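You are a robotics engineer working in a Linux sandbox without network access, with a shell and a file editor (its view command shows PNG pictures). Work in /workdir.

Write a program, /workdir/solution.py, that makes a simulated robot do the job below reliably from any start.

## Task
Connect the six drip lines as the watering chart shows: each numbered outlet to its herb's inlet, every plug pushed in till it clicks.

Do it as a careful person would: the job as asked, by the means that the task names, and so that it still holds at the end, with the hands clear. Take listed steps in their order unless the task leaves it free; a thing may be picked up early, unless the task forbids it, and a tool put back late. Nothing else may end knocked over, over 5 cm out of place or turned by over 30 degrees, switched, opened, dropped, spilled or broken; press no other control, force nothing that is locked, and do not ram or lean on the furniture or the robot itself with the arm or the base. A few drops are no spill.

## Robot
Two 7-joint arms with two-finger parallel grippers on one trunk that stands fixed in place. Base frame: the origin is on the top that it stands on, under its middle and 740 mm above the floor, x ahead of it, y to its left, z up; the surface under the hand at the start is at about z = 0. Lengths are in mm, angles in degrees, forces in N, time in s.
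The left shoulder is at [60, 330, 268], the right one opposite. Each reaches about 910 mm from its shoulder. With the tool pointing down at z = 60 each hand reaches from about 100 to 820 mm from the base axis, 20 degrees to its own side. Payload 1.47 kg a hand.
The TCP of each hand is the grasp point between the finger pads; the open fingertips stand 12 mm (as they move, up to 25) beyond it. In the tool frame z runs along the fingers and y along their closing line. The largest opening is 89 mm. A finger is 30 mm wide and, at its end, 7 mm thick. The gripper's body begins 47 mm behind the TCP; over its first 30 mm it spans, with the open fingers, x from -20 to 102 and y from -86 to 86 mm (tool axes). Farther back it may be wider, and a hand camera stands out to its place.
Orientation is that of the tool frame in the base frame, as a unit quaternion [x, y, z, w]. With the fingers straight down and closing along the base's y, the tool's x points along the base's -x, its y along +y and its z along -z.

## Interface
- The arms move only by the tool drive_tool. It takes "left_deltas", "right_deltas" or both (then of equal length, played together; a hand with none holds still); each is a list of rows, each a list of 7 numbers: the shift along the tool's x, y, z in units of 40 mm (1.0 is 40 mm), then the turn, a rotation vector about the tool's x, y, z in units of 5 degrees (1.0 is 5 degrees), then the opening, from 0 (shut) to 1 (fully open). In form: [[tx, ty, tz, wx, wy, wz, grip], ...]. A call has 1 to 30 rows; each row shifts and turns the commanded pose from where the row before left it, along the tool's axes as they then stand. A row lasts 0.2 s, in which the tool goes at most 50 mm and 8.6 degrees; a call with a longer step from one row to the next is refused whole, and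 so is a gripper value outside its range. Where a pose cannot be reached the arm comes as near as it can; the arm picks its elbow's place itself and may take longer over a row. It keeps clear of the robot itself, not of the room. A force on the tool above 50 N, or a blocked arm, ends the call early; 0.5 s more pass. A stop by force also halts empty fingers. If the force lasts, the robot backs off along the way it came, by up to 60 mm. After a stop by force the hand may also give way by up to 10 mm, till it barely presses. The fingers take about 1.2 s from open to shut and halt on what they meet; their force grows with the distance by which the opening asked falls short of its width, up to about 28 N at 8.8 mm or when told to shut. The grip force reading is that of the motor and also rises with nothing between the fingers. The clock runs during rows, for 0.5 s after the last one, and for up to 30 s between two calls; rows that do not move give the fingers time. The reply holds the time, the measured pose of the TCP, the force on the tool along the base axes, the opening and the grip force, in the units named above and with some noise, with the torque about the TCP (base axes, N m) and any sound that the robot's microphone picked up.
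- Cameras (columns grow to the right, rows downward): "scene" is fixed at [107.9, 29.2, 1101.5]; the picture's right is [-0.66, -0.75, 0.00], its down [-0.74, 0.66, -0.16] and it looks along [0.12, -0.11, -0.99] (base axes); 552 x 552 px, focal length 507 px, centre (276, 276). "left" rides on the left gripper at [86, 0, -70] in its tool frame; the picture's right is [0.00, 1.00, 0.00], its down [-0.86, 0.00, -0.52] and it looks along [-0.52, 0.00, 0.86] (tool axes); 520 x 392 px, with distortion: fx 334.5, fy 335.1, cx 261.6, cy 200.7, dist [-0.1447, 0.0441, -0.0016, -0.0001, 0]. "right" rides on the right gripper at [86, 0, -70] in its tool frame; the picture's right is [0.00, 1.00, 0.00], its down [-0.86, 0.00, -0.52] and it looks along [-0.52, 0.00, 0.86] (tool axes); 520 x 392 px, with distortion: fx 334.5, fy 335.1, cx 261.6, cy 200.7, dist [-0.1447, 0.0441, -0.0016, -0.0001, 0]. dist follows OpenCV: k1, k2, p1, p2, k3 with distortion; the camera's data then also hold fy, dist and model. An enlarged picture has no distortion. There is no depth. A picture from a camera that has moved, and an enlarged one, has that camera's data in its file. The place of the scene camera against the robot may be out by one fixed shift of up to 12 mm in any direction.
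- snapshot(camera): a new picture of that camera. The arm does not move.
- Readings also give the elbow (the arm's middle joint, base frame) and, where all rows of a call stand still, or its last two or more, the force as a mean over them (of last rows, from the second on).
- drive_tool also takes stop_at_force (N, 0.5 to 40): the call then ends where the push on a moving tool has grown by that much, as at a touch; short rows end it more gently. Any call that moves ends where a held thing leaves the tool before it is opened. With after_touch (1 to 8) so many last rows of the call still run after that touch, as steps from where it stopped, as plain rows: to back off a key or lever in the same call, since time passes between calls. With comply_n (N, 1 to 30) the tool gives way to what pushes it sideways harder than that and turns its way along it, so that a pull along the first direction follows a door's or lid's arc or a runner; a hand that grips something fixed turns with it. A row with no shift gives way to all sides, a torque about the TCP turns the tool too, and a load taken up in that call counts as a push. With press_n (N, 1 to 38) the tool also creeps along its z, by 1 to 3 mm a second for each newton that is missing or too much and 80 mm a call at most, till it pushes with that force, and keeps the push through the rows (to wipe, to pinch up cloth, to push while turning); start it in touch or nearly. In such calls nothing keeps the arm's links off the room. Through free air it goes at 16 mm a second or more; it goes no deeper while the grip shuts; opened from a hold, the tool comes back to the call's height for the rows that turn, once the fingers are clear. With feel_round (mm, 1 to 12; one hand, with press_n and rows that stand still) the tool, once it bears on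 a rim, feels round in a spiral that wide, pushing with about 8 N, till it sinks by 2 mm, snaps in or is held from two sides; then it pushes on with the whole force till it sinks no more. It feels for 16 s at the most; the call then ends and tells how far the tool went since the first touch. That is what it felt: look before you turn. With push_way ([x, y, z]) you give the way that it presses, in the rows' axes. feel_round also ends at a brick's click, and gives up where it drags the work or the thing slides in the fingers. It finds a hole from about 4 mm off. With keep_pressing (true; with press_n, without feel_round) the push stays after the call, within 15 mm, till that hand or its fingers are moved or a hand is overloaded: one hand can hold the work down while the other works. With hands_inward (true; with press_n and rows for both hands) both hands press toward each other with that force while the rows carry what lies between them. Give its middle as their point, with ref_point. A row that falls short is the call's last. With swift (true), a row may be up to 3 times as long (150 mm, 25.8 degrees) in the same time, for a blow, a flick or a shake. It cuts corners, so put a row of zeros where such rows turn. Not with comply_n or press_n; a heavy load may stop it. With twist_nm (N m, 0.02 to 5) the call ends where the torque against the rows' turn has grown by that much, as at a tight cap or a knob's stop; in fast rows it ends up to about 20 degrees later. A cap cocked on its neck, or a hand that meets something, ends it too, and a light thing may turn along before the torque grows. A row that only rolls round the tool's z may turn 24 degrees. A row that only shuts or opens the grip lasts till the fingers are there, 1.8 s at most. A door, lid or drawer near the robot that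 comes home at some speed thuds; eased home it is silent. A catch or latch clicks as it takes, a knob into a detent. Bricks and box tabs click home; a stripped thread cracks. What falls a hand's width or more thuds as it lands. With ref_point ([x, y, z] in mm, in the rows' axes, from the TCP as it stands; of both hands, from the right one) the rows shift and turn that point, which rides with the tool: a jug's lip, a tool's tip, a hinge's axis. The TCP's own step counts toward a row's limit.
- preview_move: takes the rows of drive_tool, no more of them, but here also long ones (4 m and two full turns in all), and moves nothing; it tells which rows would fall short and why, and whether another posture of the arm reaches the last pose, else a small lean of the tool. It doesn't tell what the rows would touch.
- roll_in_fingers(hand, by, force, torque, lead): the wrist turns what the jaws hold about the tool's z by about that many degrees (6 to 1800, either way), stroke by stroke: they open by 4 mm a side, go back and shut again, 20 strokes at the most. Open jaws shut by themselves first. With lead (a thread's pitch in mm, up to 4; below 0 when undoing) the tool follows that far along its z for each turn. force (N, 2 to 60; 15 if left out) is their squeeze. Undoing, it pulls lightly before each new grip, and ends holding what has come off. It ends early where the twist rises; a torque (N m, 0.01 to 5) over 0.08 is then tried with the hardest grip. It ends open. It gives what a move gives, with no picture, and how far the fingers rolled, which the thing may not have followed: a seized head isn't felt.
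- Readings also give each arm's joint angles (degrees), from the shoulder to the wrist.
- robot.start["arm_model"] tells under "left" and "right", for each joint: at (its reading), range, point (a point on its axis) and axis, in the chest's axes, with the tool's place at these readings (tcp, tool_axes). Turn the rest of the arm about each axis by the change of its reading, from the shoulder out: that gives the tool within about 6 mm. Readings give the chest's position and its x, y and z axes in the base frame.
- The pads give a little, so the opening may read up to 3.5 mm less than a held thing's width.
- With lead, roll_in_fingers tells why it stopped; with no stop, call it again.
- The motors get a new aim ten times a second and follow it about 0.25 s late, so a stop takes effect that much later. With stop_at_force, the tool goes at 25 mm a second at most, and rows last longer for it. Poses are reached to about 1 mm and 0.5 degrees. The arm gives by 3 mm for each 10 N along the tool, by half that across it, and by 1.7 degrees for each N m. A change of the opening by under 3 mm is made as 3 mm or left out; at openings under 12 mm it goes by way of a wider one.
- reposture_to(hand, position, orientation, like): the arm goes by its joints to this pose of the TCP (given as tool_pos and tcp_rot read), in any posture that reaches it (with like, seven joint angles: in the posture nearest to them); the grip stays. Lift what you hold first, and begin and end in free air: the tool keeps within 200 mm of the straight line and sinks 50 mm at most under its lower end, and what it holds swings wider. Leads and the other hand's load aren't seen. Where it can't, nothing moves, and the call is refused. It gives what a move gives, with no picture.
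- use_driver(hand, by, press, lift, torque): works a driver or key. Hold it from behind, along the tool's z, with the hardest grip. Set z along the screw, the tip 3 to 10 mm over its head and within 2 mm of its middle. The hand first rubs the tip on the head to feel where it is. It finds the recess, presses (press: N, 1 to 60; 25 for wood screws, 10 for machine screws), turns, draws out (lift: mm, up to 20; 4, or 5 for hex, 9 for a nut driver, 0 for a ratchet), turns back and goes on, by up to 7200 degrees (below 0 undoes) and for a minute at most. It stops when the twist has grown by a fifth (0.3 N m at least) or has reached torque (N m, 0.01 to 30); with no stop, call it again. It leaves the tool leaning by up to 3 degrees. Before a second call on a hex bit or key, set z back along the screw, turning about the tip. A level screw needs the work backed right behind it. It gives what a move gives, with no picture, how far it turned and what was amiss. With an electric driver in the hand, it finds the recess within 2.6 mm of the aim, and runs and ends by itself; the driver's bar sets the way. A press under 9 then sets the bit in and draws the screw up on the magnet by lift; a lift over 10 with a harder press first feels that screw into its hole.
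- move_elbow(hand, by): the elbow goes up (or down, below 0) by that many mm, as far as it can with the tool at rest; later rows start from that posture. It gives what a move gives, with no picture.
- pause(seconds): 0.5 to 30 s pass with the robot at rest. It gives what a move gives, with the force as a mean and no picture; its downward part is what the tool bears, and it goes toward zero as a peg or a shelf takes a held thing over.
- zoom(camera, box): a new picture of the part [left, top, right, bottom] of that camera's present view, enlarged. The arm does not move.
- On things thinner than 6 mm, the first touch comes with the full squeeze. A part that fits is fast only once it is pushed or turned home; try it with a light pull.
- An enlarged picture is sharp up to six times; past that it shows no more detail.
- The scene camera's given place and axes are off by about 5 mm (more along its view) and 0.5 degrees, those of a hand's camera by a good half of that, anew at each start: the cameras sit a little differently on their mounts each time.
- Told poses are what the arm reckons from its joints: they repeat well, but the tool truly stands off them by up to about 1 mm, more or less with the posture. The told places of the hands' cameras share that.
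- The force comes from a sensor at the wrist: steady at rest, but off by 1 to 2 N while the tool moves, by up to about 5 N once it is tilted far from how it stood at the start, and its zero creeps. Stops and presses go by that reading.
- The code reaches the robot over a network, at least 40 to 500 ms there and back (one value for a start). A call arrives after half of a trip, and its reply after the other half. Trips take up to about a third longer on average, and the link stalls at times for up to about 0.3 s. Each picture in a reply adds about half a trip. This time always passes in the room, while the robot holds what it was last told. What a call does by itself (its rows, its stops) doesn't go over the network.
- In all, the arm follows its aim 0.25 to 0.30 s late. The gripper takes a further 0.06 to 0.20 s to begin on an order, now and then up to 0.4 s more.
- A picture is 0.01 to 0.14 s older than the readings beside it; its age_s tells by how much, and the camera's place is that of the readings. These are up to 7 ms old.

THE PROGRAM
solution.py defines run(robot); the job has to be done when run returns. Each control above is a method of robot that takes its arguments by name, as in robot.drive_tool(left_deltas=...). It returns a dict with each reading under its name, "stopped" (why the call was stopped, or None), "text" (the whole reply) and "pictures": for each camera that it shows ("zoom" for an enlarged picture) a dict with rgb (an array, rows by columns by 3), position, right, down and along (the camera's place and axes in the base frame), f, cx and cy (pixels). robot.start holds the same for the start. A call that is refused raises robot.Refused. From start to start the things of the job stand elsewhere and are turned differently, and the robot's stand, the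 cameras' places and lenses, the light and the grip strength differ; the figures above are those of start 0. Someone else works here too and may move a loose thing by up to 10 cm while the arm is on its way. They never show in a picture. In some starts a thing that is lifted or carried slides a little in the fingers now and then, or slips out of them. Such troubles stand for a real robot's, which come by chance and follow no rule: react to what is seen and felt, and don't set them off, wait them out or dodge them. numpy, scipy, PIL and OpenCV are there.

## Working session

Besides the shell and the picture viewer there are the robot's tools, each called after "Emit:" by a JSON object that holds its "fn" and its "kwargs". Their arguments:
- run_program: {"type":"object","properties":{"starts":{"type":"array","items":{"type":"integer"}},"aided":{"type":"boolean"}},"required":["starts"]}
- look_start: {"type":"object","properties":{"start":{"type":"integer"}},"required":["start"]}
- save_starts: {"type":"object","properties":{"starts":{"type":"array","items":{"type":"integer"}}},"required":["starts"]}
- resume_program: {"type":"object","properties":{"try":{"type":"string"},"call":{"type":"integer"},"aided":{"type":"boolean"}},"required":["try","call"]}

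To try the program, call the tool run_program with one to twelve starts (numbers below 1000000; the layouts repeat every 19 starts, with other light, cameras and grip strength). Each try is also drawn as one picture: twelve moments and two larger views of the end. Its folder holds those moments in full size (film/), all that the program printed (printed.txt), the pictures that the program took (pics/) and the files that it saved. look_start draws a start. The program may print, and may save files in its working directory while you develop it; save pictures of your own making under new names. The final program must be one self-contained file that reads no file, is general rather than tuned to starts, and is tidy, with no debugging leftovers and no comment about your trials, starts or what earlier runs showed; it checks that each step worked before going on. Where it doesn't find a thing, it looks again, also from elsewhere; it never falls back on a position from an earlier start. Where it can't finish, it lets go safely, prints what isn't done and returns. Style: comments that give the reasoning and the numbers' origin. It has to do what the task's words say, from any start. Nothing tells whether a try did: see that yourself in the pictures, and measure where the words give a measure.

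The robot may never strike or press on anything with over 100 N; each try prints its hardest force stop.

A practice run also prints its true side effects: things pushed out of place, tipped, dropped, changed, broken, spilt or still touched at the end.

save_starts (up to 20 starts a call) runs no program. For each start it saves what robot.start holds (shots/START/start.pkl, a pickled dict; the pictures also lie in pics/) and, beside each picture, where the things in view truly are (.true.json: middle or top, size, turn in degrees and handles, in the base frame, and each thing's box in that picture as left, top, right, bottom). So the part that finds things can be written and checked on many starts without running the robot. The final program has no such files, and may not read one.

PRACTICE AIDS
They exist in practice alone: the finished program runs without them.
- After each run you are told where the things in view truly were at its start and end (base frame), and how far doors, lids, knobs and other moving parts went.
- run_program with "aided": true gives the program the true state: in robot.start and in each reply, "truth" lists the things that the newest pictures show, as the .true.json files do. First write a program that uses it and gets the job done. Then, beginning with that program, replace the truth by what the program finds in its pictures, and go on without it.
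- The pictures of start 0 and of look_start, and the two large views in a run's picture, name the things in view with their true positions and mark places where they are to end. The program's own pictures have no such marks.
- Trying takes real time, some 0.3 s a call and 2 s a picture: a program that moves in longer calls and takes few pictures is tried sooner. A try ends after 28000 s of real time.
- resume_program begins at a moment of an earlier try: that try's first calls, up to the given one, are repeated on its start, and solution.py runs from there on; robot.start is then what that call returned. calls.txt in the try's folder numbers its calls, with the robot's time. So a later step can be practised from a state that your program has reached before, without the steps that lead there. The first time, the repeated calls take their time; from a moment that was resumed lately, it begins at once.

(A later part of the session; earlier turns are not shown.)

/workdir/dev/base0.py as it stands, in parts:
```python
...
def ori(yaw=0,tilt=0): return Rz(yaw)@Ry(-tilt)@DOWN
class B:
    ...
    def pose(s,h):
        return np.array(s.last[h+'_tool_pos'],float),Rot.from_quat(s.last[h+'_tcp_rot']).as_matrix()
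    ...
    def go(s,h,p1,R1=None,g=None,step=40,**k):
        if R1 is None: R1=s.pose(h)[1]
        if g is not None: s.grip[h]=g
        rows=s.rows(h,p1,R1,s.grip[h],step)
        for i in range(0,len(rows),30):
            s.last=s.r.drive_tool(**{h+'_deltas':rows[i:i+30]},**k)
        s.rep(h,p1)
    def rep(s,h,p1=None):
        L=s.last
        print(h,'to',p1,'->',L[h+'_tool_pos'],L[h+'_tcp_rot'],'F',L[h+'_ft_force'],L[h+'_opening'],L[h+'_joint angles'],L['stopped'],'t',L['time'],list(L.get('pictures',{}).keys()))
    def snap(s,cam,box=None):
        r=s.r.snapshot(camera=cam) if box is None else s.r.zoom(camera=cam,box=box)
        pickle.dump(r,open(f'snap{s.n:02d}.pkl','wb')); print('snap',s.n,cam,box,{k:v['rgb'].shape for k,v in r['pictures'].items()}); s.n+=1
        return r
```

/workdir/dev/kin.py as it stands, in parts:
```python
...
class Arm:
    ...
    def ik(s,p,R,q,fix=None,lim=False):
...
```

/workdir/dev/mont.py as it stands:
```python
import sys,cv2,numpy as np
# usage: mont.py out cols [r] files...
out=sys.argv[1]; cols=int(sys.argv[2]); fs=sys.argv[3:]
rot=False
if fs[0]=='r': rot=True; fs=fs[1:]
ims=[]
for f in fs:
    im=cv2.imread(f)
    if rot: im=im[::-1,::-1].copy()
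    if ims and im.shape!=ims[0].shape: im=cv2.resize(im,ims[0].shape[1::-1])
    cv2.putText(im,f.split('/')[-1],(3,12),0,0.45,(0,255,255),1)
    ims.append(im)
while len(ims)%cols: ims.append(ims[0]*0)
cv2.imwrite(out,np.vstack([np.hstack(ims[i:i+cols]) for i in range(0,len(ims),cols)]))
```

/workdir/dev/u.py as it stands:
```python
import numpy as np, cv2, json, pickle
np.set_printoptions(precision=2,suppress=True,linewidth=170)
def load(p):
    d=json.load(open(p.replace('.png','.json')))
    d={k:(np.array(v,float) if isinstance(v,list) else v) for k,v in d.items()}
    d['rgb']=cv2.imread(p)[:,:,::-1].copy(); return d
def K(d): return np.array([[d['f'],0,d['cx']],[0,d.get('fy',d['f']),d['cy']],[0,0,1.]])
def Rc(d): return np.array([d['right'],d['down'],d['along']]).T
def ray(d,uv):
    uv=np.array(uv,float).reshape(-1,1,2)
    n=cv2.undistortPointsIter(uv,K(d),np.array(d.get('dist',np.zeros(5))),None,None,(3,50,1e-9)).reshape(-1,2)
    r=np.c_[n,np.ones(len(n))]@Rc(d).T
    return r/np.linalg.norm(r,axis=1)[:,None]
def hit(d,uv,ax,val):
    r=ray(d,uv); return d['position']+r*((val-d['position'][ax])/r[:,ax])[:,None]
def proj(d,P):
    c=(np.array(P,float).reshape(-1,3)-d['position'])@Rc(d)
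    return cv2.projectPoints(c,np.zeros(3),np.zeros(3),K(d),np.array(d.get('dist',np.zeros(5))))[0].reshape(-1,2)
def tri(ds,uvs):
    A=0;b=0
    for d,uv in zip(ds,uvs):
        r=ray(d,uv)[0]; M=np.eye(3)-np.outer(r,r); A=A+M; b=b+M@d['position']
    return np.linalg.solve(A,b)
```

View /workdir/pics/a.png

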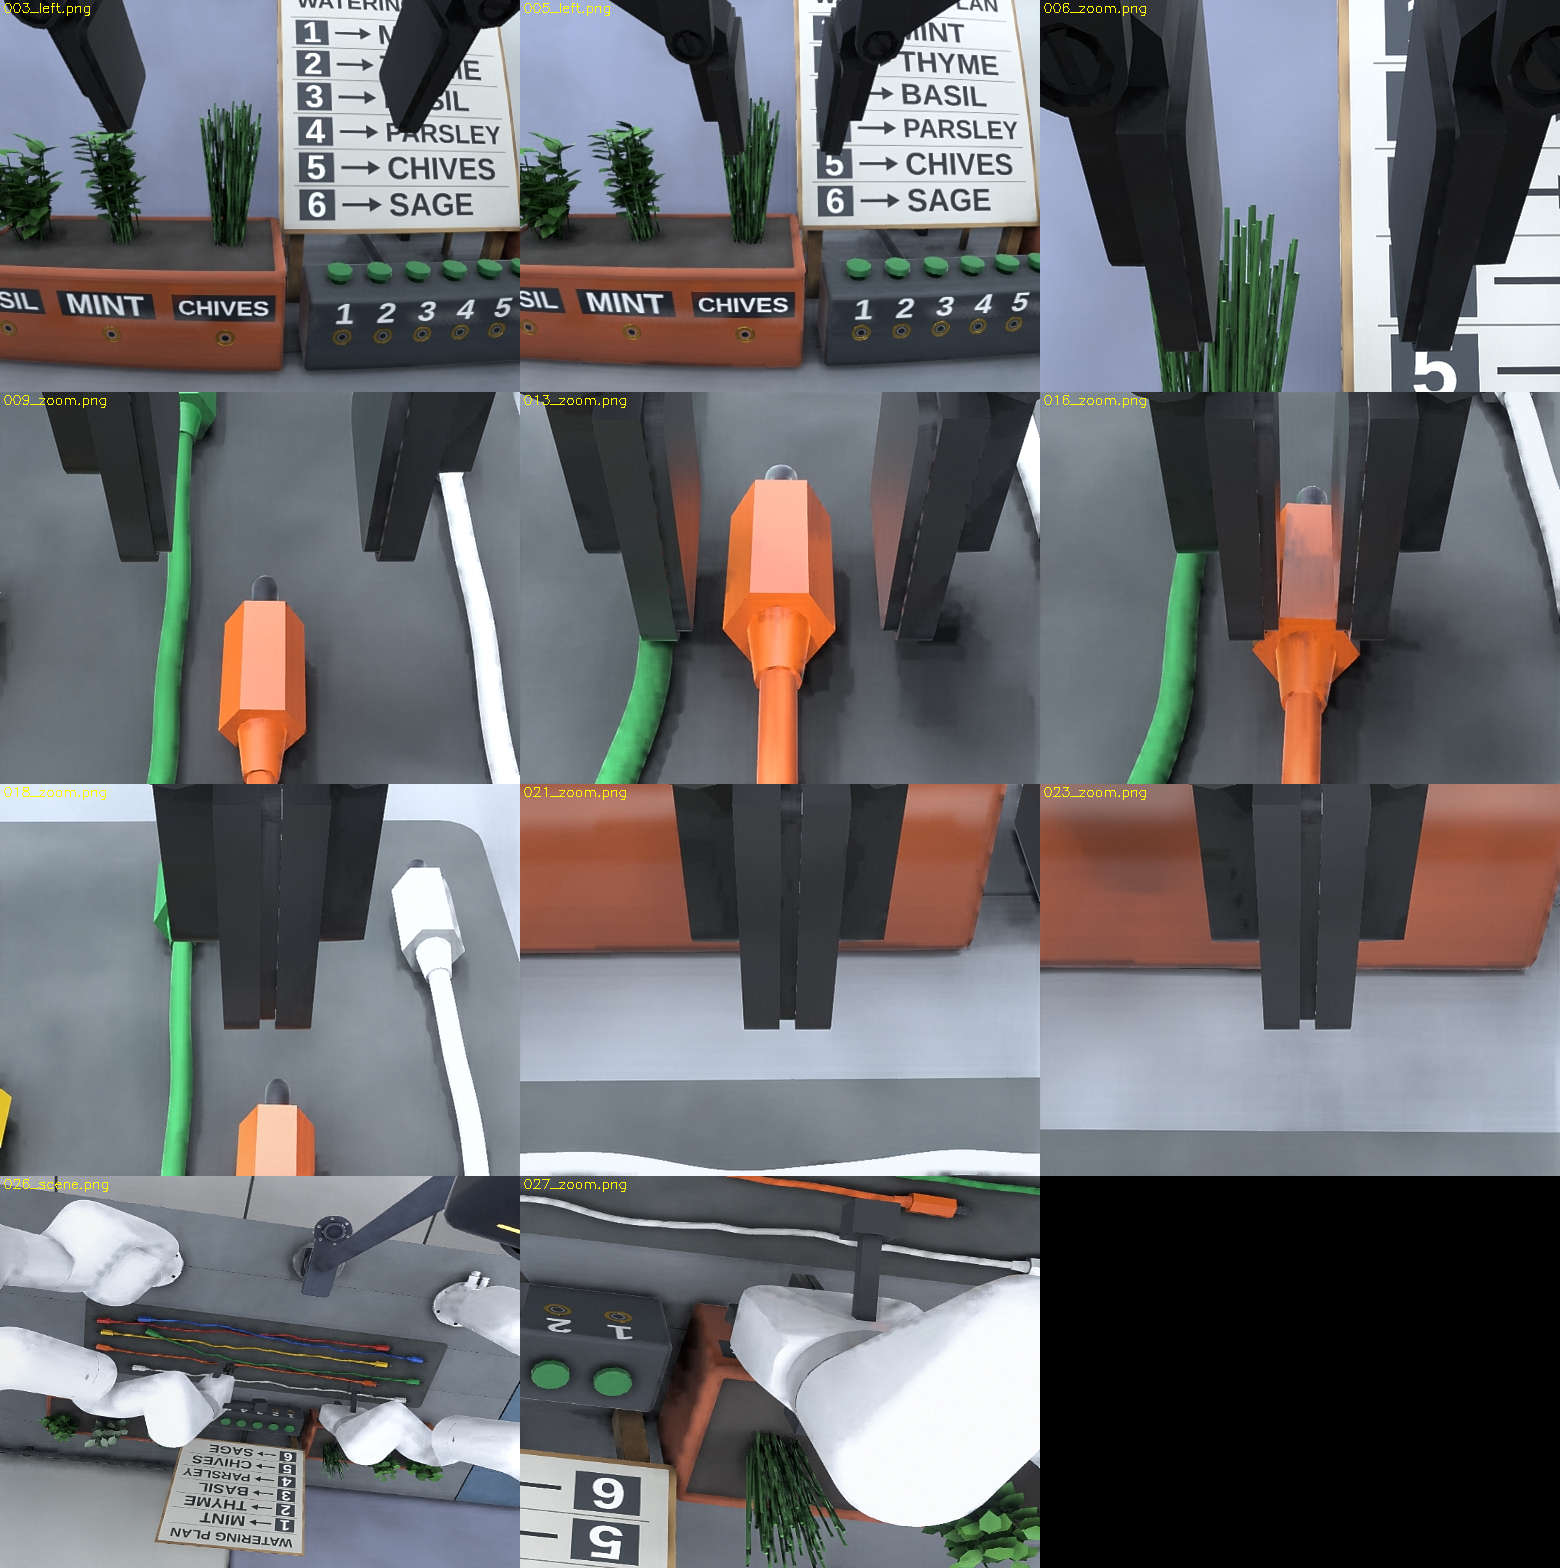

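```bash
cd /workdir; cat > dev/ex3.py <<'EOF'
def run(robot):
    b=B(robot)
    A={h:Arm(robot.start['arm_model'][h],np.array(robot.start['chest position'])) for h in ('left','right')}
    def show(h='left'): print('   ',[l for l in b.last['text'].split('\n') if not l.startswith(('right' if h=='left' else 'left','chest',h+'_joint',h+'_elb',h+'_tcp',h+'_tool',h+' joints','time'))])
    def rp(h,p,R,flip,q3):
        s=1 if h=='left' else -1
        al=np.degrees(np.arctan2(p[1]-330*s,p[0]-60)); yaw=np.degrees(np.arctan2(-R[0,1],R[1,1]))
        best=None
        for q5 in ((170,-170) if flip else (0,)):
          for qq3 in (q3,-q3):
            q=A[h].ik(np.array(p,float),R,[-s*al-qq3,10,qq3,140,q5,-40 if flip else 40,s*(yaw-al-(0 if flip else 180))],2)
            if q is None: continue
            q[[0,2,4,6]]=(q[[0,2,4,6]]+180)%360-180
            m=min((q-A[h].lo).min(),(A[h].hi-q).min())
            if best is None or m>best[0]: best=(m,q)
        print('like',best)
        try:
            b.last=robot.reposture_to(hand=h,position=[float(x) for x in p],orientation=[float(x) for x in Rot.from_matrix(R).as_quat()],like=[float(x) for x in best[1]])
            b.rep(h,p); show(h)
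        except robot.Refused as e: print('REFUSED',e)
    rp('right',[330,-250,280],ori(0,0),True,30)
    rp('right',[330,-200,230],ori(90,58),True,30)
    b.go('left',[330,50,150],ori(90,0),g=0.23)
    b.snap('right')
    b.go('left',[330,50,150],ori(0,0))
    b.snap('right')
    b.go('right',[330,-300,250],ori(0,0),g=0.23)
    b.go('right',[205,-312,90],ori(-90,5))
    b.go('right',[205,-312,50],ori(-90,5))
    b.snap('scene')
    b.go('right',[250,-400,100],ori(-60,5))
    b.go('right',[380,-548,70],ori(0,5))
    b.go('right',[300,-500,250],ori(0,5))
    b.go('left',[307,288,100],ori(92,5))
    b.go('left',[307,288,38],ori(92,5))
    b.go('left',[307,288,20],ori(92,5),step=1,stop_at_force=3); show()
    p,R=b.pose('left')
    b.go('left',p+[0,0,1.5],ori(92,5)); show()
    b.last=robot.drive_tool(left_deltas=[[0,0,0,0,0,0,0]]); b.grip['left']=0; show()
    b.go('left',[307,270,100],ori(92,5)); show()
    b.snap('left',[160,180,360,330])
    b.go('left',[370,-44.5,100],ori(0,5)); show()
    b.go('left',[400,-44.5,61],ori(0,5)); show()
    r=b.snap('left',[160,180,360,330]); print([t for t in r['truth'] if t['name']=='green plug'])
    b.snap('scene')
EOF
(cat dev/base0.py; sed -n '3,/^if __name__/p' dev/kin.py | head -n -1; echo 'np.set_printoptions(precision=1,suppress=True,linewidth=170)'; cat dev/ex3.py) > solution.py
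```

```text
(no output)
```

Emit:
{"fn": "run_program", "kwargs": {"starts": [1], "aided": true}}

```text
start 1: the program ran to its end; ended at 49 s after 24 calls; force stops 0; side effects: green drip line a is still touched; picture: runs/005_start1/film.png
truly, at the start (base frame, mm): red drip line middle [224.0, -111.0, 5.0]; red plug middle [213.0, 195.0, 9.0], turned -105.0 degrees; red plug middle [236.0, -418.0, 9.0], turned -56.0 degrees; blue drip line middle [224.0, -26.0, 6.0]; blue plug middle [237.0, 281.0, 9.0], turned -126.0 degrees; blue plug middle [217.0, -332.0, 9.0], turned -143.0 degrees; yellow drip line middle [267.0, -101.0, 5.0]; yellow plug middle [265.0, 206.0, 9.0], turned -41.0 degrees; yellow plug middle [270.0, -408.0, 9.0], turned -125.0 degrees; green drip line middle [303.0, -13.0, 5.0]; green plug middle [307.0, 293.0, 9.0], turned -55.0 degrees; green plug middle [255.0, -313.0, 9.0], turned -112.0 degrees; orange drip line middle [324.0, -109.0, 5.0]; orange plug middle [328.0, 198.0, 9.0], turned -42.0 degrees; orange plug middle [317.0, -416.0, 9.0], turned -97.0 degrees; white drip line middle [370.0, -26.0, 5.0]
truly, at the end (base frame, mm): red drip line middle [224.0, -111.0, 5.0]; red plug middle [213.0, 195.0, 9.0], turned -110.0 degrees; red plug middle [236.0, -418.0, 9.0], turned -67.0 degrees; blue drip line middle [224.0, -26.0, 6.0]; blue plug middle [237.0, 281.0, 9.0], turned -126.0 degrees; blue plug middle [217.0, -332.0, 9.0], turned -143.0 degrees; yellow drip line middle [267.0, -101.0, 5.0]; yellow plug middle [265.0, 206.0, 9.0], turned -43.0 degrees; yellow plug middle [270.0, -408.0, 9.0], turned -109.0 degrees; green drip line middle [302.0, -76.0, 22.0]; green plug middle [406.0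, -43.0, 40.0], turned 36.0 degrees; green plug middle [243.0, -315.0, 11.0], turned 167.0 degrees; orange drip line middle [324.0, -109.0, 5.0]; orange plug middle [328.0, 198.0, 9.0], turned -36.0 degrees; orange plug middle [317.0, -416.0, 9.0], turned -104.0 degrees; white drip line middle [370.0, -26.0, 5.0]
9, -0.028] F [0.1, 0.0, 0.1] 20.0 [13.3, -32.2, -0.8, 169.0, -7.1, 44.6, -70.3] None t 36.9 []
left to [307, 288, 38] -> [307.3, 288.0, 39.1] [0.719, -0.694, -0.034, -0.031] F [-0.2, 0.2, 0.2] 20.0 [11.1, -17.1, 0.6, 171.6, -10.8, 27.2, -66.6] None t 38.0 []
left to [307, 288, 20] -> [306.7, 288.4, 28.4] [0.718, -0.695, -0.033, -0.032] F [0.4, 0.2, 0.7] 20.0 [10.3, -14.1, 1.0, 171.9, -12.1, 23.9, -65.7] stopped in row 12 (left hand): the force on the tool changed by as much as was asked; the commanded pose now lies on the row's line, as far along as the tool got t 41.0 []
    ['left_ft_force: [0.4, 0.2, 0.7]', 'left_wrist_torque: [-0.07, 0.05, 0.02]', 'left_opening: 20.0', 'left_grip_force: 0.0', "stopped in row 12 (left hand): the force on the tool changed by as much as was asked; the commanded pose now lies on the row's line, as far along as the tool got"]
left to [306.7 288.4  29.9] -> [307.8, 288.5, 29.5] [0.719, -0.694, -0.033, -0.032] F [0.1, 0.3, -0.1] 20.0 [10.3, -14.2, 0.9, 171.8, -12.0, 24.1, -65.8] None t 41.8 []
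    ['left_ft_force: [0.1, 0.3, -0.1]', 'left_wrist_torque: [-0.06, 0.01, 0.0]', 'left_opening: 20.0', 'left_grip_force: 0.0']
    ['left_ft_force: [0.0, -0.3, 0.5]', 'left_mean force: [0.07, -0.03, 0.3]', 'left_wrist_torque: [-0.02, 0.02, 0.0]', 'left_opening: 15.9', 'left_grip_force: 25.6']
left to [307, 270, 100] -> [308.2, 269.8, 100.4] [0.718, -0.695, -0.033, -0.032] F [0.3, 0.6, 0.0] 15.9 [15.7, -30.6, 1.5, 167.6, -6.0, 44.7, -66.8] None t 44.2 []
    ['left_ft_force: [0.3, 0.6, 0.0]', 'left_wrist_torque: [-0.05, 0.04, 0.0]', 'left_opening: 15.9', 'left_grip_force: 26.4']
snap 3 left [160, 180, 360, 330] {'zoom': (392, 520, 3)}
left to [370, -44.5, 100] -> [370.2, -45.0, 100.1] [-0.002, 0.999, 0.002, 0.04] F [0.2, 0.3, 0.3] 15.9 [37.7, 12.2, 14.1, 125.8, -10.4, 40.1, -120.6] None t 47.4 []
    ['left_ft_force: [0.2, 0.3, 0.3]', 'left_wrist_torque: [-0.04, 0.05, -0.01]', 'left_opening: 15.9', 'left_grip_force: 25.2']
left to [400, -44.5, 61] -> [400.4, -43.8, 60.6] [0.001, 0.999, 0.0, 0.045] F [0.1, 0.2, 0.3] 15.9 [36.7, 19.6, 12.1, 123.3, -14.0, 34.7, -120.8] None t 48.6 []
    ['left_ft_force: [0.1, 0.2, 0.3]', 'left_wrist_torque: [0.0, 0.05, 0.0]', 'left_opening: 15.9', 'left_grip_force: 26.1']
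snap 4 left [160, 180, 360, 330] {'zoom': (392, 520, 3)}
[{'name': 'green plug', 'centre': [406.0, -43.0, 40.0], 'size': [14.0, 16.0, 48.0], 'yaw': 35.0, 'tilt': 91, 'foot_top_z': [33.0, 47.0]}]
snap 5 scene None {'scene': (552, 552, 3)}
```

```bash
cd /workdir; d=$(ls -d runs/* | tail -1); echo $d; cut -c1-280 $d/printed.txt | grep -v ^snap | head -24; cat $d/calls.txt | cut -c1-60 | tail -3; cd $d/pics; python /workdir/dev/mont.py /workdir/pics/a.png 3 r $(ls *.png | grep -v ^000)
```

```text
runs/005_start1
like (np.float64(0.3234941197038097), array([ 51.2, -10.1, -30. , 117.7, 174.7, -71.1,  23.3]))
right to [330, -250, 280] -> [330.2, -250.5, 280.3] [0.0, 1.0, 0.0, 0.002] F [0.2, -0.1, 0.0] 88.8 [50.2, -10.1, -29.1, 117.7, 174.7, -71.0, 23.2] None t 5.9 []
    ['right_ft_force: [0.2, -0.1, 0.0]', 'right_wrist_torque: [0.01, 0.03, 0.0]', 'right_opening: 88.8', 'right_grip_force: 0.1']
like (np.float64(24.488135879902757), array([ -49.3,    6.8,   30. ,  141.6, -125.6,  -70.5, -146.2]))
right to [330, -200, 230] -> [330.3, -200.5, 229.3] [-0.618, 0.618, 0.343, 0.345] F [0.3, -0.7, -0.7] 88.8 [-41.8, 6.6, 22.1, 141.7, -124.9, -71.3, -147.3] None t 12.6 []
    ['right_ft_force: [0.3, -0.7, -0.7]', 'right_wrist_torque: [0.11, 0.08, 0.08]', 'right_opening: 88.8', 'right_grip_force: 0.0']
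left to [330, 50, 150] -> [330.1, 49.4, 150.7] [0.709, -0.705, 0.0, 0.003] F [0.2, 0.3, 0.0] 20.0 [37.9, -9.3, 8.0, 140.5, 2.0, 48.7, -45.3] None t 15.7 []
left to [330, 50, 150] -> [330.3, 49.8, 149.1] [0.002, 1.0, 0.003, 0.003] F [0.2, 0.0, 0.0] 20.0 [44.4, -9.1, 1.8, 140.7, -0.2, 48.4, -133.9] None t 18.9 []
right to [330, -300, 250] -> [330.4, -299.6, 250.7] [-0.002, 1.0, -0.003, 0.0] F [0.1, 0.0, 0.1] 20.4 [-78.2, -31.8, 60.6, 125.7, -151.8, -73.2, -30.8] None t 22.3 []
right to [205, -312, 90] -> [213.2, -310.2, 102.6] [0.666, 0.745, -0.03, 0.025] F [0.0, 0.2, 0.0] 20.4 [-41.4, -28.4, 41.9, 160.3, -159.4, -43.3, 65.1] None t 26.4 []
right to [205, -312, 50] -> [204.9, -311.7, 49.9] [0.707, 0.706, -0.031, 0.033] F [0.0, 0.1, 0.1] 20.4 [-44.3, -17.9, 50.8, 163.9, -162.1, -29.0, 79.4] None t 27.8 []
right to [250, -400, 100] -> [250.2, -400.9, 99.9] [0.499, 0.865, -0.019, 0.036] F [0.2, 0.0, 0.1] 20.4 [-56.2, -16.3, 33.4, 153.7, -169.5, -36.5, 28.1] None t 29.4 []
right to [380, -548, 70] -> [380.0, -547.8, 69.5] [-0.002, 0.999, -0.001, 0.044] F [-0.2, 0.3, 0.1] 20.4 [-174.4, -31.2, 124.4, 119.7, -137.8, -45.8, -76.3] None t 32.0 []
right to [300, -500, 250] -> [300.1, -499.0, 250.2] [-0.001, 0.999, -0.003, 0.046] F [-0.3, 0.2, 0.2] 20.4 [-112.9, -23.0, 57.6, 124.2, -154.4, -67.5, -66.7] None t 33.8 []
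left to [307, 288, 100] -> [306.9, 288.7, 99.4] [0.719, -0.693, -0.029, -0.028] F [0.1, 0.0, 0.1] 20.0 [13.3, -32.2, -0.8, 169.0, -7.1, 44.6, -70.3] None t 36.9 []
left to [307, 288, 38] -> [307.3, 288.0, 39.1] [0.719, -0.694, -0.034, -0.031] F [-0.2, 0.2, 0.2] 20.0 [11.1, -17.1, 0.6, 171.6, -10.8, 27.2, -66.6] None t 38.0 []
left to [307, 288, 20] -> [306.7, 288.4, 28.4] [0.718, -0.695, -0.033, -0.032] F [0.4, 0.2, 0.7] 20.0 [10.3, -14.1, 1.0, 171.9, -12.1, 23.9, -65.7] stopped in row 12 (left hand): the force on the tool changed by as much as was asked; the commanded pose now lies on the row's line,
    ['left_ft_force: [0.4, 0.2, 0.7]', 'left_wrist_torque: [-0.07, 0.05, 0.02]', 'left_opening: 20.0', 'left_grip_force: 0.0', "stopped in row 12 (left hand): the force on the tool changed by as much as was asked; the commanded pose now lies on the row's line, as far along as the
left to [306.7 288.4  29.9] -> [307.8, 288.5, 29.5] [0.719, -0.694, -0.033, -0.032] F [0.1, 0.3, -0.1] 20.0 [10.3, -14.2, 0.9, 171.8, -12.0, 24.1, -65.8] None t 41.8 []
    ['left_ft_force: [0.1, 0.3, -0.1]', 'left_wrist_torque: [-0.06, 0.01, 0.0]', 'left_opening: 20.0', 'left_grip_force: 0.0']
    ['left_ft_force: [0.0, -0.3, 0.5]', 'left_mean force: [0.07, -0.03, 0.3]', 'left_wrist_torque: [-0.02, 0.02, 0.0]', 'left_opening: 15.9', 'left_grip_force: 25.6']
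left to [307, 270, 100] -> [308.2, 269.8, 100.4] [0.718, -0.695, -0.033, -0.032] F [0.3, 0.6, 0.0] 15.9 [15.7, -30.6, 1.5, 167.6, -6.0, 44.7, -66.8] None t 44.2 []
    ['left_ft_force: [0.3, 0.6, 0.0]', 'left_wrist_torque: [-0.05, 0.04, 0.0]', 'left_opening: 15.9', 'left_grip_force: 26.4']
left to [370, -44.5, 100] -> [370.2, -45.0, 100.1] [-0.002, 0.999, 0.002, 0.04] F [0.2, 0.3, 0.3] 15.9 [37.7, 12.2, 14.1, 125.8, -10.4, 40.1, -120.6] None t 47.4 []
22 48.6 s drive_tool
23 48.7 s zoom
24 48.8 s snapshot
```

View /workdir/pics/a.png

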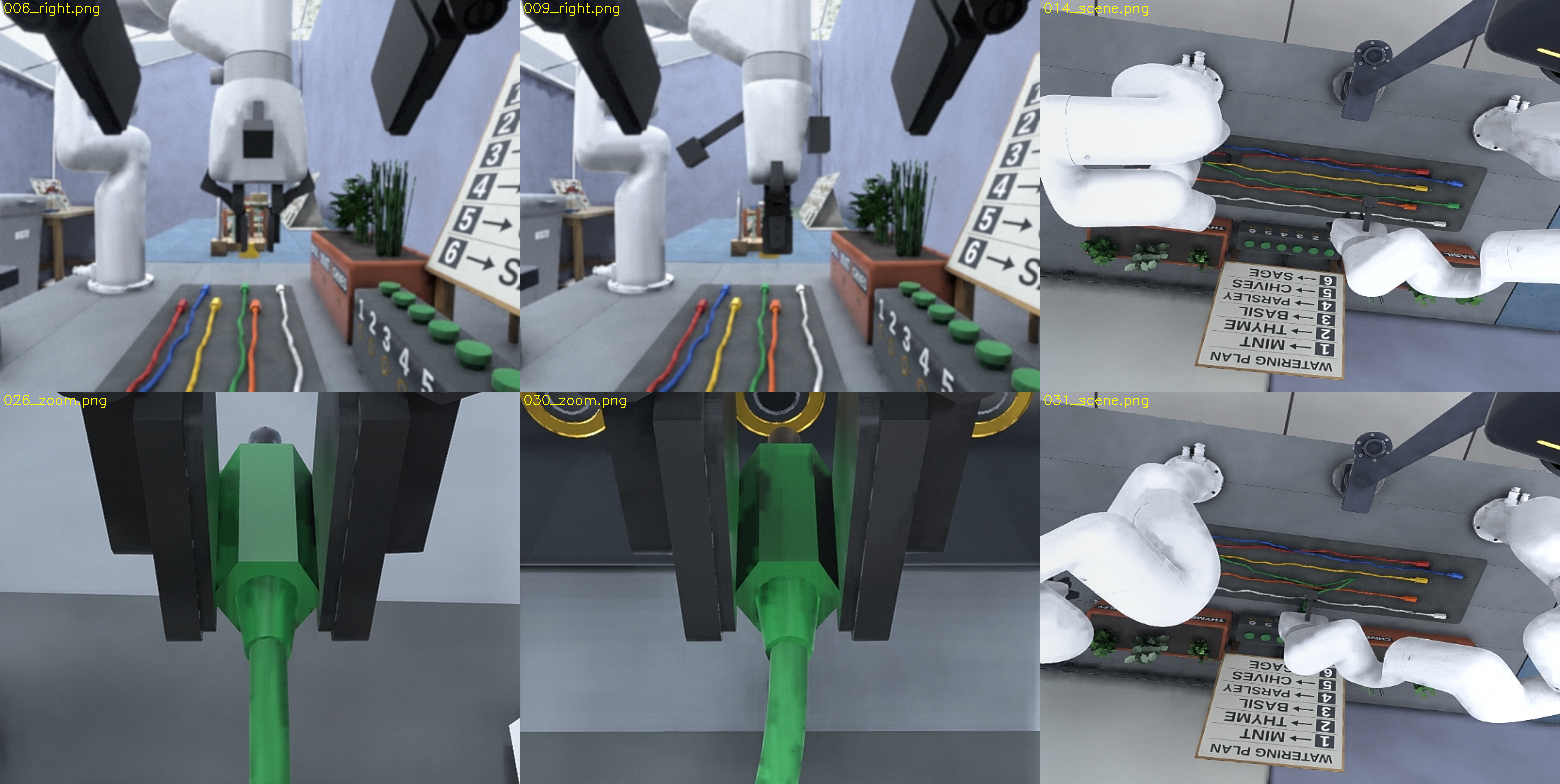

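```bash
cd /workdir; cat > dev/ex4.py <<'EOF'
def run(robot):
    b=B(robot); b.grip['left']=0
    def show(h='left'): print('   ',[l.replace('left_','') for l in b.last['text'].split('\n') if not l.startswith(('right' if h=='left' else 'left','chest',h+'_joint',h+'_elb',h+' joints','time'))],[k for k in b.last if not k.startswith(('left','right','chest'))])
    def mv(d,n=1,**k):
        p,R=b.pose('left'); d=R.T@np.array(d,float)/40/n
        b.last=robot.drive_tool(left_deltas=[[*map(float,d),0,0,0,b.grip['left']]]*n+[[0,0,0,0,0,0,b.grip['left']]]*2,**k); show()
    def tr():
        r=b.snap('left',[160,200,360,350]); print([t for t in r['truth'] if t['name']=='green plug'][0])
    mv([0,-0.5,1.5]); tr()
    mv([14,0,0],14,stop_at_force=4); tr()
    for i in range(9):
        mv([2,0,0],1)
        if abs(b.last['left_ft_force'][0])>36: break
    tr()
    mv([-3,0,0],2)
    mv([-2,0,0],2)
    b.grip['left']=0.24; mv([0,0,0]); tr()
    mv([-5,0,40],3); r=b.snap('left',[160,150,360,300])
    b.go('left',[300,-44,300],ori(0,-15))
    b.snap('left')
EOF
(cat dev/base0.py;  cat dev/ex4.py) > solution.py
```

```text
(no output)
```

Emit:
{"fn": "resume_program", "kwargs": {"try": "005_start1", "call": 24, "aided": true}}

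```text
start 1: the program ran to its end; ended at 75 s after 22 calls; force stops 0; side effects: none; picture: runs/006_start1/film.png
truly, at the start (base frame, mm): red drip line middle [224.0, -111.0, 5.0]; red plug middle [213.0, 195.0, 9.0], turned -105.0 degrees; red plug middle [236.0, -418.0, 9.0], turned -56.0 degrees; blue drip line middle [224.0, -26.0, 6.0]; blue plug middle [237.0, 281.0, 9.0], turned -126.0 degrees; blue plug middle [217.0, -332.0, 9.0], turned -143.0 degrees; yellow drip line middle [267.0, -101.0, 5.0]; yellow plug middle [265.0, 206.0, 9.0], turned -41.0 degrees; yellow plug middle [270.0, -408.0, 9.0], turned -125.0 degrees; green drip line middle [303.0, -13.0, 5.0]; green plug middle [307.0, 293.0, 9.0], turned -55.0 degrees; green plug middle [255.0, -313.0, 9.0], turned -112.0 degrees; orange drip line middle [324.0, -109.0, 5.0]; orange plug middle [328.0, 198.0, 9.0], turned -42.0 degrees; orange plug middle [317.0, -416.0, 9.0], turned -97.0 degrees; white drip line middle [370.0, -26.0, 5.0]
truly, at the end (base frame, mm): red drip line middle [224.0, -111.0, 5.0]; red plug middle [213.0, 195.0, 9.0], turned -106.0 degrees; red plug middle [236.0, -418.0, 9.0], turned -87.0 degrees; blue drip line middle [224.0, -26.0, 6.0]; blue plug middle [237.0, 281.0, 9.0], turned -126.0 degrees; blue plug middle [217.0, -332.0, 9.0], turned -143.0 degrees; yellow drip line middle [267.0, -101.0, 5.0]; yellow plug middle [265.0, 206.0, 9.0], turned -44.0 degrees; yellow plug middle [270.0, -408.0, 9.0], turned -106.0 degrees; green drip line middle [337.0, -62.0, 8.0]; green plug middle [432.0, -59.0, 9.0], turned 175.0 degrees; green plug middle [257.0, -318.0, 10.0], turned 162.0 degrees; orange drip line middle [324.0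, -109.0, 5.0]; orange plug middle [328.0, 198.0, 9.0], turned -91.0 degrees; orange plug middle [317.0, -416.0, 9.0], turned -99.0 degrees; white drip line middle [370.0, -26.0, 5.0]
[411.1, -46.3, 60.6]', 'tcp_rot: [0.006, 0.999, 0.003, 0.035]', 'ft_force: [-22.1, 3.6, 7.0]', 'mean force: [-22.38, 3.51, 6.93]', 'wrist_torque: [0.05, 0.37, 0.12]', 'opening: 15.9', 'grip_force: 26.3'] ['stopped', 'text', 'time', 'truth', 'pictures']
    ['tool_pos: [411.1, -46.1, 60.5]', 'tcp_rot: [0.007, 0.999, 0.005, 0.033]', 'ft_force: [-25.8, 4.6, 7.5]', 'mean force: [-25.78, 4.59, 7.73]', 'wrist_torque: [0.07, 0.36, 0.15]', 'opening: 15.9', 'grip_force: 26.1'] ['stopped', 'text', 'time', 'truth', 'pictures']
    ['tool_pos: [412.0, -46.3, 59.9]', 'tcp_rot: [0.007, 0.999, 0.005, 0.031]', 'ft_force: [-28.1, 4.6, 7.8]', 'mean force: [-27.95, 4.64, 7.8]', 'wrist_torque: [0.09, 0.43, 0.16]', 'opening: 15.9', 'grip_force: 26.0'] ['stopped', 'text', 'time', 'truth', 'pictures']
snap 2 left [160, 200, 360, 350] {'zoom': (392, 520, 3)}
{'name': 'green plug', 'centre': [416.0, -46.0, 40.0], 'size': [14.0, 16.0, 48.0], 'yaw': 62.0, 'tilt': 91, 'foot_top_z': [32.0, 47.0]}
    ['tool_pos: [411.9, -46.3, 59.8]', 'tcp_rot: [0.006, 0.999, 0.004, 0.033]', 'ft_force: [-21.6, 3.1, 4.5]', 'mean force: [-22.0, 3.18, 4.61]', 'wrist_torque: [0.05, 0.4, 0.1]', 'opening: 15.9', 'grip_force: 25.8'] ['stopped', 'text', 'time', 'truth', 'pictures']
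    ['tool_pos: [411.8, -46.2, 59.7]', 'tcp_rot: [0.007, 0.999, 0.003, 0.035]', 'ft_force: [-17.2, 0.6, 2.2]', 'mean force: [-17.49, 0.76, 2.34]', 'wrist_torque: [-0.02, 0.39, 0.01]', 'opening: 15.9', 'grip_force: 26.3'] ['stopped', 'text', 'time', 'truth', 'pictures']
    ['tool_pos: [411.8, -45.9, 59.5]', 'tcp_rot: [0.006, 0.999, 0.002, 0.035]', 'ft_force: [0.2, 0.1, 0.4]', 'mean force: [-0.02, 0.15, 0.39]', 'wrist_torque: [-0.01, 0.03, 0.01]', 'opening: 21.5', 'grip_force: 0.1'] ['stopped', 'text', 'time', 'truth', 'pictures']
snap 3 left [160, 200, 360, 350] {'zoom': (392, 520, 3)}
{'name': 'green plug', 'centre': [432.0, -59.0, 9.0], 'size': [14.0, 16.0, 48.0], 'yaw': 175.0, 'tilt': 85, 'foot_top_z': [-4.0, 21.0]}
    ['tool_pos: [417.8, -43.9, 102.3]', 'tcp_rot: [0.0, 0.999, -0.001, 0.045]', 'ft_force: [0.2, -0.1, 0.2]', 'mean force: [-0.07, 0.18, 0.33]', 'wrist_torque: [0.01, 0.03, 0.0]', 'opening: 21.5', 'grip_force: 0.2'] ['stopped', 'text', 'time', 'truth', 'pictures']
snap 4 left [160, 150, 360, 300] {'zoom': (392, 520, 3)}
left to [300, -44, 300] -> [298.9, -44.1, 300.0] [0.0, 0.992, 0.0, -0.129] F [-0.3, 0.0, 0.2] 21.5 [31.6, 0.4, 19.7, 103.9, 11.4, 85.1, -130.5] None t 74.5 []
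snap 5 left None {'left': (392, 520, 3)}
```

```bash
cd /workdir; d=$(ls -d runs/* | tail -1); echo $d; cut -c1-480 $d/printed.txt | grep -v ^snap | head -16; cd $d/pics; python /workdir/dev/mont.py /workdir/pics/a.png 3 r $(ls *.png | grep -v ^000 | tail -6)
```

```text
runs/006_start1
    ['tool_pos: [400.7, -44.3, 63.0]', 'tcp_rot: [0.001, 0.999, -0.001, 0.045]', 'ft_force: [-0.1, 0.0, 0.0]', 'mean force: [0.0, 0.15, 0.26]', 'wrist_torque: [0.01, 0.01, 0.0]', 'opening: 15.9', 'grip_force: 26.2'] ['stopped', 'text', 'time', 'truth', 'pictures']
{'name': 'green plug', 'centre': [406.0, -44.0, 42.0], 'size': [14.0, 16.0, 48.0], 'yaw': 37.0, 'tilt': 91, 'foot_top_z': [35.0, 50.0]}
    ['tool_pos: [410.4, -44.5, 62.3]', 'tcp_rot: [0.001, 0.999, -0.001, 0.045]', 'ft_force: [-0.6, -0.2, 0.2]', 'wrist_torque: [0.01, 0.05, -0.01]', 'opening: 15.9', 'grip_force: 25.8', "stopped in row 14 (left hand): the force on the tool changed by as much as was asked; the commanded pose now lies on the row's line, as far along as the tool got"] ['stopped', 'text', 'time', 'stopped in row 14 (left hand)', 'truth', 'pictures']
{'name': 'green plug', 'centre': [416.0, -44.0, 42.0], 'size': [14.0, 16.0, 48.0], 'yaw': 38.0, 'tilt': 91, 'foot_top_z': [35.0, 49.0]}
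    ['tool_pos: [410.5, -44.5, 62.3]', 'tcp_rot: [0.002, 0.999, 0.0, 0.044]', 'ft_force: [-3.8, 0.7, 1.3]', 'mean force: [-3.8, 0.67, 1.32]', 'wrist_torque: [-0.01, 0.1, -0.01]', 'opening: 15.9', 'grip_force: 26.5'] ['stopped', 'text', 'time', 'truth', 'pictures']
    ['tool_pos: [410.6, -45.1, 61.8]', 'tcp_rot: [0.002, 0.999, 0.001, 0.042]', 'ft_force: [-7.2, 1.8, 2.0]', 'mean force: [-7.24, 1.72, 2.15]', 'wrist_torque: [0.01, 0.17, 0.04]', 'opening: 15.9', 'grip_force: 26.1'] ['stopped', 'text', 'time', 'truth', 'pictures']
    ['tool_pos: [410.7, -45.0, 61.9]', 'tcp_rot: [0.003, 0.999, 0.001, 0.04]', 'ft_force: [-9.6, 1.2, 2.1]', 'mean force: [-9.52, 1.26, 2.03]', 'wrist_torque: [0.01, 0.22, 0.03]', 'opening: 15.9', 'grip_force: 25.9'] ['stopped', 'text', 'time', 'truth', 'pictures']
    ['tool_pos: [410.8, -45.1, 61.8]', 'tcp_rot: [0.003, 0.999, 0.002, 0.039]', 'ft_force: [-13.7, 2.8, 3.9]', 'mean force: [-13.53, 3.02, 3.9]', 'wrist_torque: [0.06, 0.17, 0.07]', 'opening: 15.9', 'grip_force: 26.0'] ['stopped', 'text', 'time', 'truth', 'pictures']
    ['tool_pos: [410.8, -45.3, 61.7]', 'tcp_rot: [0.004, 0.999, 0.002, 0.038]', 'ft_force: [-16.6, 3.4, 5.0]', 'mean force: [-16.57, 3.3, 5.06]', 'wrist_torque: [0.03, 0.21, 0.07]', 'opening: 15.9', 'grip_force: 26.0'] ['stopped', 'text', 'time', 'truth', 'pictures']
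    ['tool_pos: [410.9, -45.9, 61.1]', 'tcp_rot: [0.005, 0.999, 0.003, 0.037]', 'ft_force: [-20.0, 3.7, 6.1]', 'mean force: [-19.76, 3.6, 6.21]', 'wrist_torque: [0.05, 0.22, 0.09]', 'opening: 15.9', 'grip_force: 25.7'] ['stopped', 'text', 'time', 'truth', 'pictures']
    ['tool_pos: [411.1, -46.3, 60.6]', 'tcp_rot: [0.006, 0.999, 0.003, 0.035]', 'ft_force: [-22.1, 3.6, 7.0]', 'mean force: [-22.38, 3.51, 6.93]', 'wrist_torque: [0.05, 0.37, 0.12]', 'opening: 15.9', 'grip_force: 26.3'] ['stopped', 'text', 'time', 'truth', 'pictures']
    ['tool_pos: [411.1, -46.1, 60.5]', 'tcp_rot: [0.007, 0.999, 0.005, 0.033]', 'ft_force: [-25.8, 4.6, 7.5]', 'mean force: [-25.78, 4.59, 7.73]', 'wrist_torque: [0.07, 0.36, 0.15]', 'opening: 15.9', 'grip_force: 26.1'] ['stopped', 'text', 'time', 'truth', 'pictures']
    ['tool_pos: [412.0, -46.3, 59.9]', 'tcp_rot: [0.007, 0.999, 0.005, 0.031]', 'ft_force: [-28.1, 4.6, 7.8]', 'mean force: [-27.95, 4.64, 7.8]', 'wrist_torque: [0.09, 0.43, 0.16]', 'opening: 15.9', 'grip_force: 26.0'] ['stopped', 'text', 'time', 'truth', 'pictures']
{'name': 'green plug', 'centre': [416.0, -46.0, 40.0], 'size': [14.0, 16.0, 48.0], 'yaw': 62.0, 'tilt': 91, 'foot_top_z': [32.0, 47.0]}
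    ['tool_pos: [411.9, -46.3, 59.8]', 'tcp_rot: [0.006, 0.999, 0.004, 0.033]', 'ft_force: [-21.6, 3.1, 4.5]', 'mean force: [-22.0, 3.18, 4.61]', 'wrist_torque: [0.05, 0.4, 0.1]', 'opening: 15.9', 'grip_force: 25.8'] ['stopped', 'text', 'time', 'truth', 'pictures']
    ['tool_pos: [411.8, -46.2, 59.7]', 'tcp_rot: [0.007, 0.999, 0.003, 0.035]', 'ft_force: [-17.2, 0.6, 2.2]', 'mean force: [-17.49, 0.76, 2.34]', 'wrist_torque: [-0.02, 0.39, 0.01]', 'opening: 15.9', 'grip_force: 26.3'] ['stopped', 'text', 'time', 'truth', 'pictures']
```

View /workdir/pics/a.png

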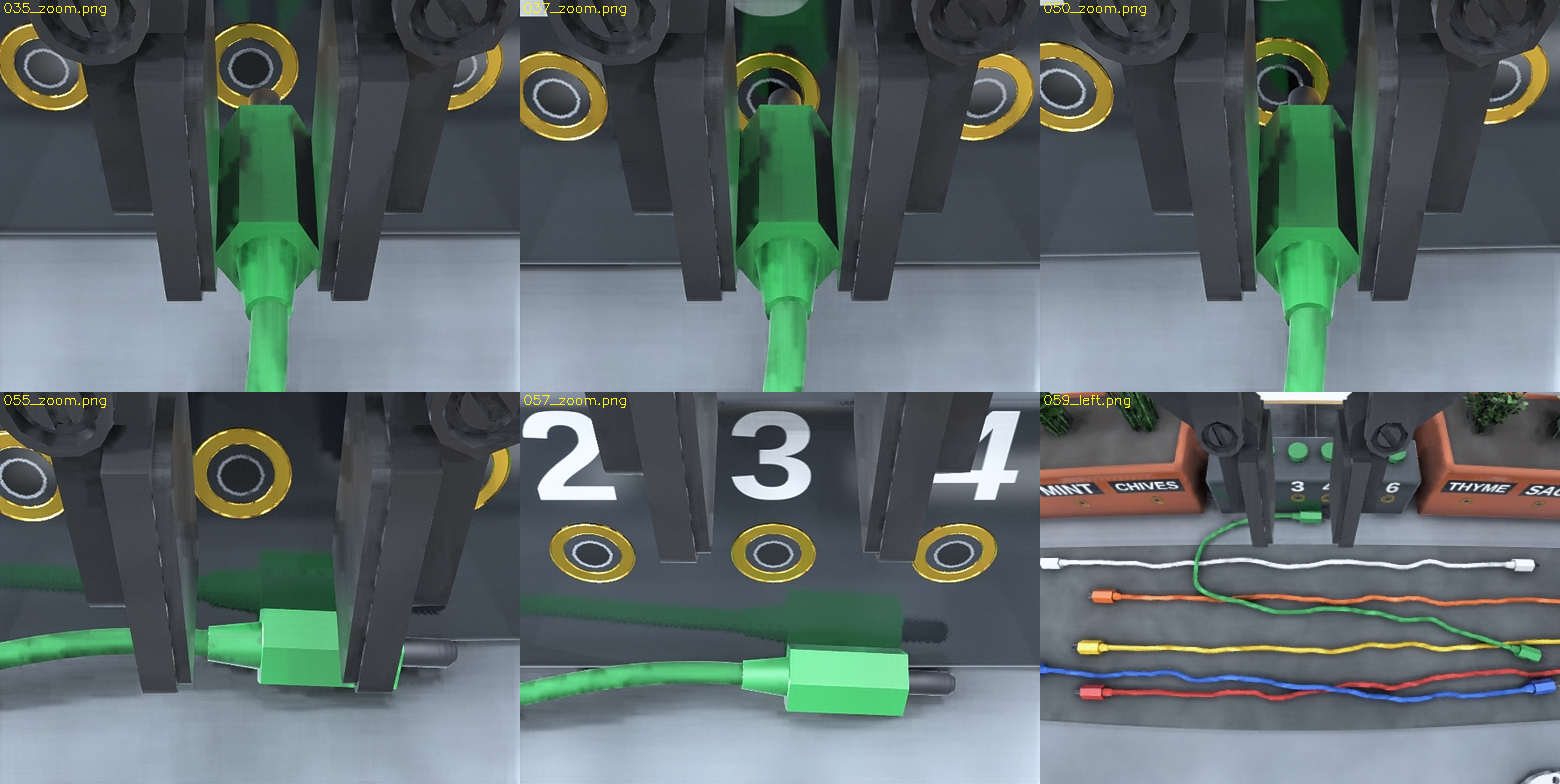

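```bash
cd /workdir; cat > dev/ex4.py <<'EOF'
def run(robot):
    b=B(robot); b.grip['left']=0
    def show(h='left'): print('   ',[l.replace('left_','') for l in b.last['text'].split('\n') if not l.startswith(('right' if h=='left' else 'left','chest',h+'_joint',h+'_elb',h+' joints',h+'_tcp',h+'_wri',h+'_grip'))],[k for k in b.last if not k.startswith(('left','right','chest','st','t','pic'))])
    def mv(d,n=1,**k):
        p,R=b.pose('left'); d=R.T@np.array(d,float)/40/n
        b.last=robot.drive_tool(left_deltas=[[*map(float,d),0,0,0,b.grip['left']]]*n,**k); show()
    def tr():
        r=b.snap('left',[195,230,325,328]); print([t for t in r['truth'] if t['name']=='green plug'][0])
    mv([7,1.2,1.5]); tr()
    mv([16,0,0],16,stop_at_force=4); tr()
    for i in range(12):
        mv([2,0,0],1)
        if abs(b.last['left_ft_force'][0])>36 or 'click' in b.last['text']: break
    print({k:v for k,v in b.last.items() if 'click' in str(v) and k!='text'})
    tr()
    mv([b.last['left_ft_force'][0]/1.6,0,0],2)
    mv([-2,0,0],2)
    b.grip['left']=0.24; mv([0,0,0]); tr()
    mv([-5,0,40],3); r=b.snap('left',[160,150,360,300])
    b.go('left',[300,-44,300],ori(0,-15))
    b.snap('left')
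EOF
(cat dev/base0.py;  cat dev/ex4.py) > solution.py
```

```text
(no output)
```

Emit:
{"fn": "resume_program", "kwargs": {"try": "005_start1", "call": 24, "aided": true}}

```text
start 1: the program ran to its end; ended at 71 s after 25 calls; force stops 0; side effects: none; picture: runs/007_start1/film.png
truly, at the start (base frame, mm): red drip line middle [224.0, -111.0, 5.0]; red plug middle [213.0, 195.0, 9.0], turned -105.0 degrees; red plug middle [236.0, -418.0, 9.0], turned -56.0 degrees; blue drip line middle [224.0, -26.0, 6.0]; blue plug middle [237.0, 281.0, 9.0], turned -126.0 degrees; blue plug middle [217.0, -332.0, 9.0], turned -143.0 degrees; yellow drip line middle [267.0, -101.0, 5.0]; yellow plug middle [265.0, 206.0, 9.0], turned -41.0 degrees; yellow plug middle [270.0, -408.0, 9.0], turned -125.0 degrees; green drip line middle [303.0, -13.0, 5.0]; green plug middle [307.0, 293.0, 9.0], turned -55.0 degrees; green plug middle [255.0, -313.0, 9.0], turned -112.0 degrees; orange drip line middle [324.0, -109.0, 5.0]; orange plug middle [328.0, 198.0, 9.0], turned -42.0 degrees; orange plug middle [317.0, -416.0, 9.0], turned -97.0 degrees; white drip line middle [370.0, -26.0, 5.0]
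truly, at the end (base frame, mm): red drip line middle [224.0, -111.0, 5.0]; red plug middle [213.0, 195.0, 9.0], turned -110.0 degrees; red plug middle [236.0, -418.0, 9.0], turned -67.0 degrees; blue drip line middle [224.0, -26.0, 6.0]; blue plug middle [237.0, 281.0, 9.0], turned -126.0 degrees; blue plug middle [217.0, -332.0, 9.0], turned -143.0 degrees; yellow drip line middle [267.0, -101.0, 5.0]; yellow plug middle [265.0, 206.0, 9.0], turned -43.0 degrees; yellow plug middle [270.0, -408.0, 9.0], turned -109.0 degrees; green drip line middle [312.0, -72.0, 22.0]; green plug middle [428.0, -42.0, 42.0], turned 12.0 degrees; green plug middle [243.0, -315.0, 11.0], turned 167.0 degrees; orange drip line middle [324.0, -109.0, 5.0]; orange plug middle [328.0, 198.0, 9.0], turned -36.0 degrees; orange plug middle [317.0, -416.0, 9.0], turned -104.0 degrees; white drip line middle [370.0, -26.0, 5.0]
{'name': 'green plug', 'centre': [421.0, -42.0, 42.0], 'size': [14.0, 16.0, 48.0], 'yaw': 30.0, 'tilt': 91, 'foot_top_z': [35.0, 49.0]}
    ['time: 53.6', 'tool_pos: [415.8, -42.2, 62.4]', 'ft_force: [-0.4, 2.6, 1.0]', 'opening: 15.9'] []
    ['time: 54.4', 'tool_pos: [415.9, -42.3, 62.4]', 'ft_force: [-3.4, 3.4, 2.7]', 'opening: 15.9'] []
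    ['time: 55.3', 'tool_pos: [416.8, -42.3, 62.4]', 'ft_force: [-5.3, 3.7, 3.2]', 'opening: 15.9'] []
    ['time: 56.1', 'tool_pos: [417.6, -42.2, 62.3]', 'ft_force: [-7.6, 3.8, 4.4]', 'opening: 15.9'] []
    ['time: 57.0', 'tool_pos: [418.8, -42.3, 62.5]', 'ft_force: [-8.7, 5.5, 5.5]', 'opening: 15.9'] []
    ['time: 57.9', 'tool_pos: [421.1, -42.2, 62.3]', 'ft_force: [-8.8, 5.1, 5.5]', 'opening: 15.9', 'heard: snap'] ['heard']
    ['time: 58.7', 'tool_pos: [422.6, -42.4, 62.5]', 'ft_force: [-9.9, 5.8, 6.2]', 'opening: 15.9'] []
    ['time: 59.6', 'tool_pos: [422.6, -42.4, 62.5]', 'ft_force: [-14.4, 7.1, 7.7]', 'opening: 15.9'] []
    ['time: 60.4', 'tool_pos: [422.7, -42.4, 62.5]', 'ft_force: [-17.9, 7.8, 9.3]', 'opening: 15.9'] []
    ['time: 61.3', 'tool_pos: [422.8, -42.5, 62.5]', 'ft_force: [-21.7, 10.1, 11.4]', 'opening: 15.9'] []
    ['time: 62.2', 'tool_pos: [422.9, -42.5, 62.4]', 'ft_force: [-23.0, 10.5, 11.9]', 'opening: 15.9'] []
    ['time: 63.0', 'tool_pos: [423.0, -42.5, 62.4]', 'ft_force: [-26.1, 10.7, 13.1]', 'opening: 15.9'] []
{}
snap 2 left [195, 230, 325, 328] {'zoom': (392, 520, 3)}
{'name': 'green plug', 'centre': [428.0, -42.0, 42.0], 'size': [14.0, 16.0, 48.0], 'yaw': 90.0, 'tilt': 90, 'foot_top_z': [35.0, 49.0]}
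    ['time: 64.2', 'tool_pos: [422.5, -42.3, 62.0]', 'ft_force: [0.2, 2.8, 1.4]', 'opening: 15.9'] []
    ['time: 65.3', 'tool_pos: [422.4, -42.1, 62.0]', 'ft_force: [4.3, 0.6, -0.7]', 'opening: 15.9'] []
    ['time: 67.2', 'tool_pos: [422.4, -42.1, 61.9]', 'ft_force: [-0.2, 0.1, 0.3]', 'mean force: [0.45, 0.41, 0.36]', 'opening: 21.5'] []
snap 3 left [195, 230, 325, 328] {'zoom': (392, 520, 3)}
{'name': 'green plug', 'centre': [428.0, -42.0, 42.0], 'size': [14.0, 16.0, 48.0], 'yaw': 12.0, 'tilt': 91, 'foot_top_z': [35.0, 49.0]}
    ['time: 68.6', 'tool_pos: [415.7, -42.2, 102.5]', 'ft_force: [0.1, 0.0, 0.0]', 'opening: 21.5'] []
snap 4 left [160, 150, 360, 300] {'zoom': (392, 520, 3)}
left to [300, -44, 300] -> [299.5, -44.4, 299.4] [-0.001, 0.992, 0.0, -0.129] F [-0.6, -0.3, 0.1] 21.5 [31.6, 0.6, 19.7, 103.8, 11.4, 85.1, -130.5] None t 70.6 []
snap 5 left None {'left': (392, 520, 3)}
```

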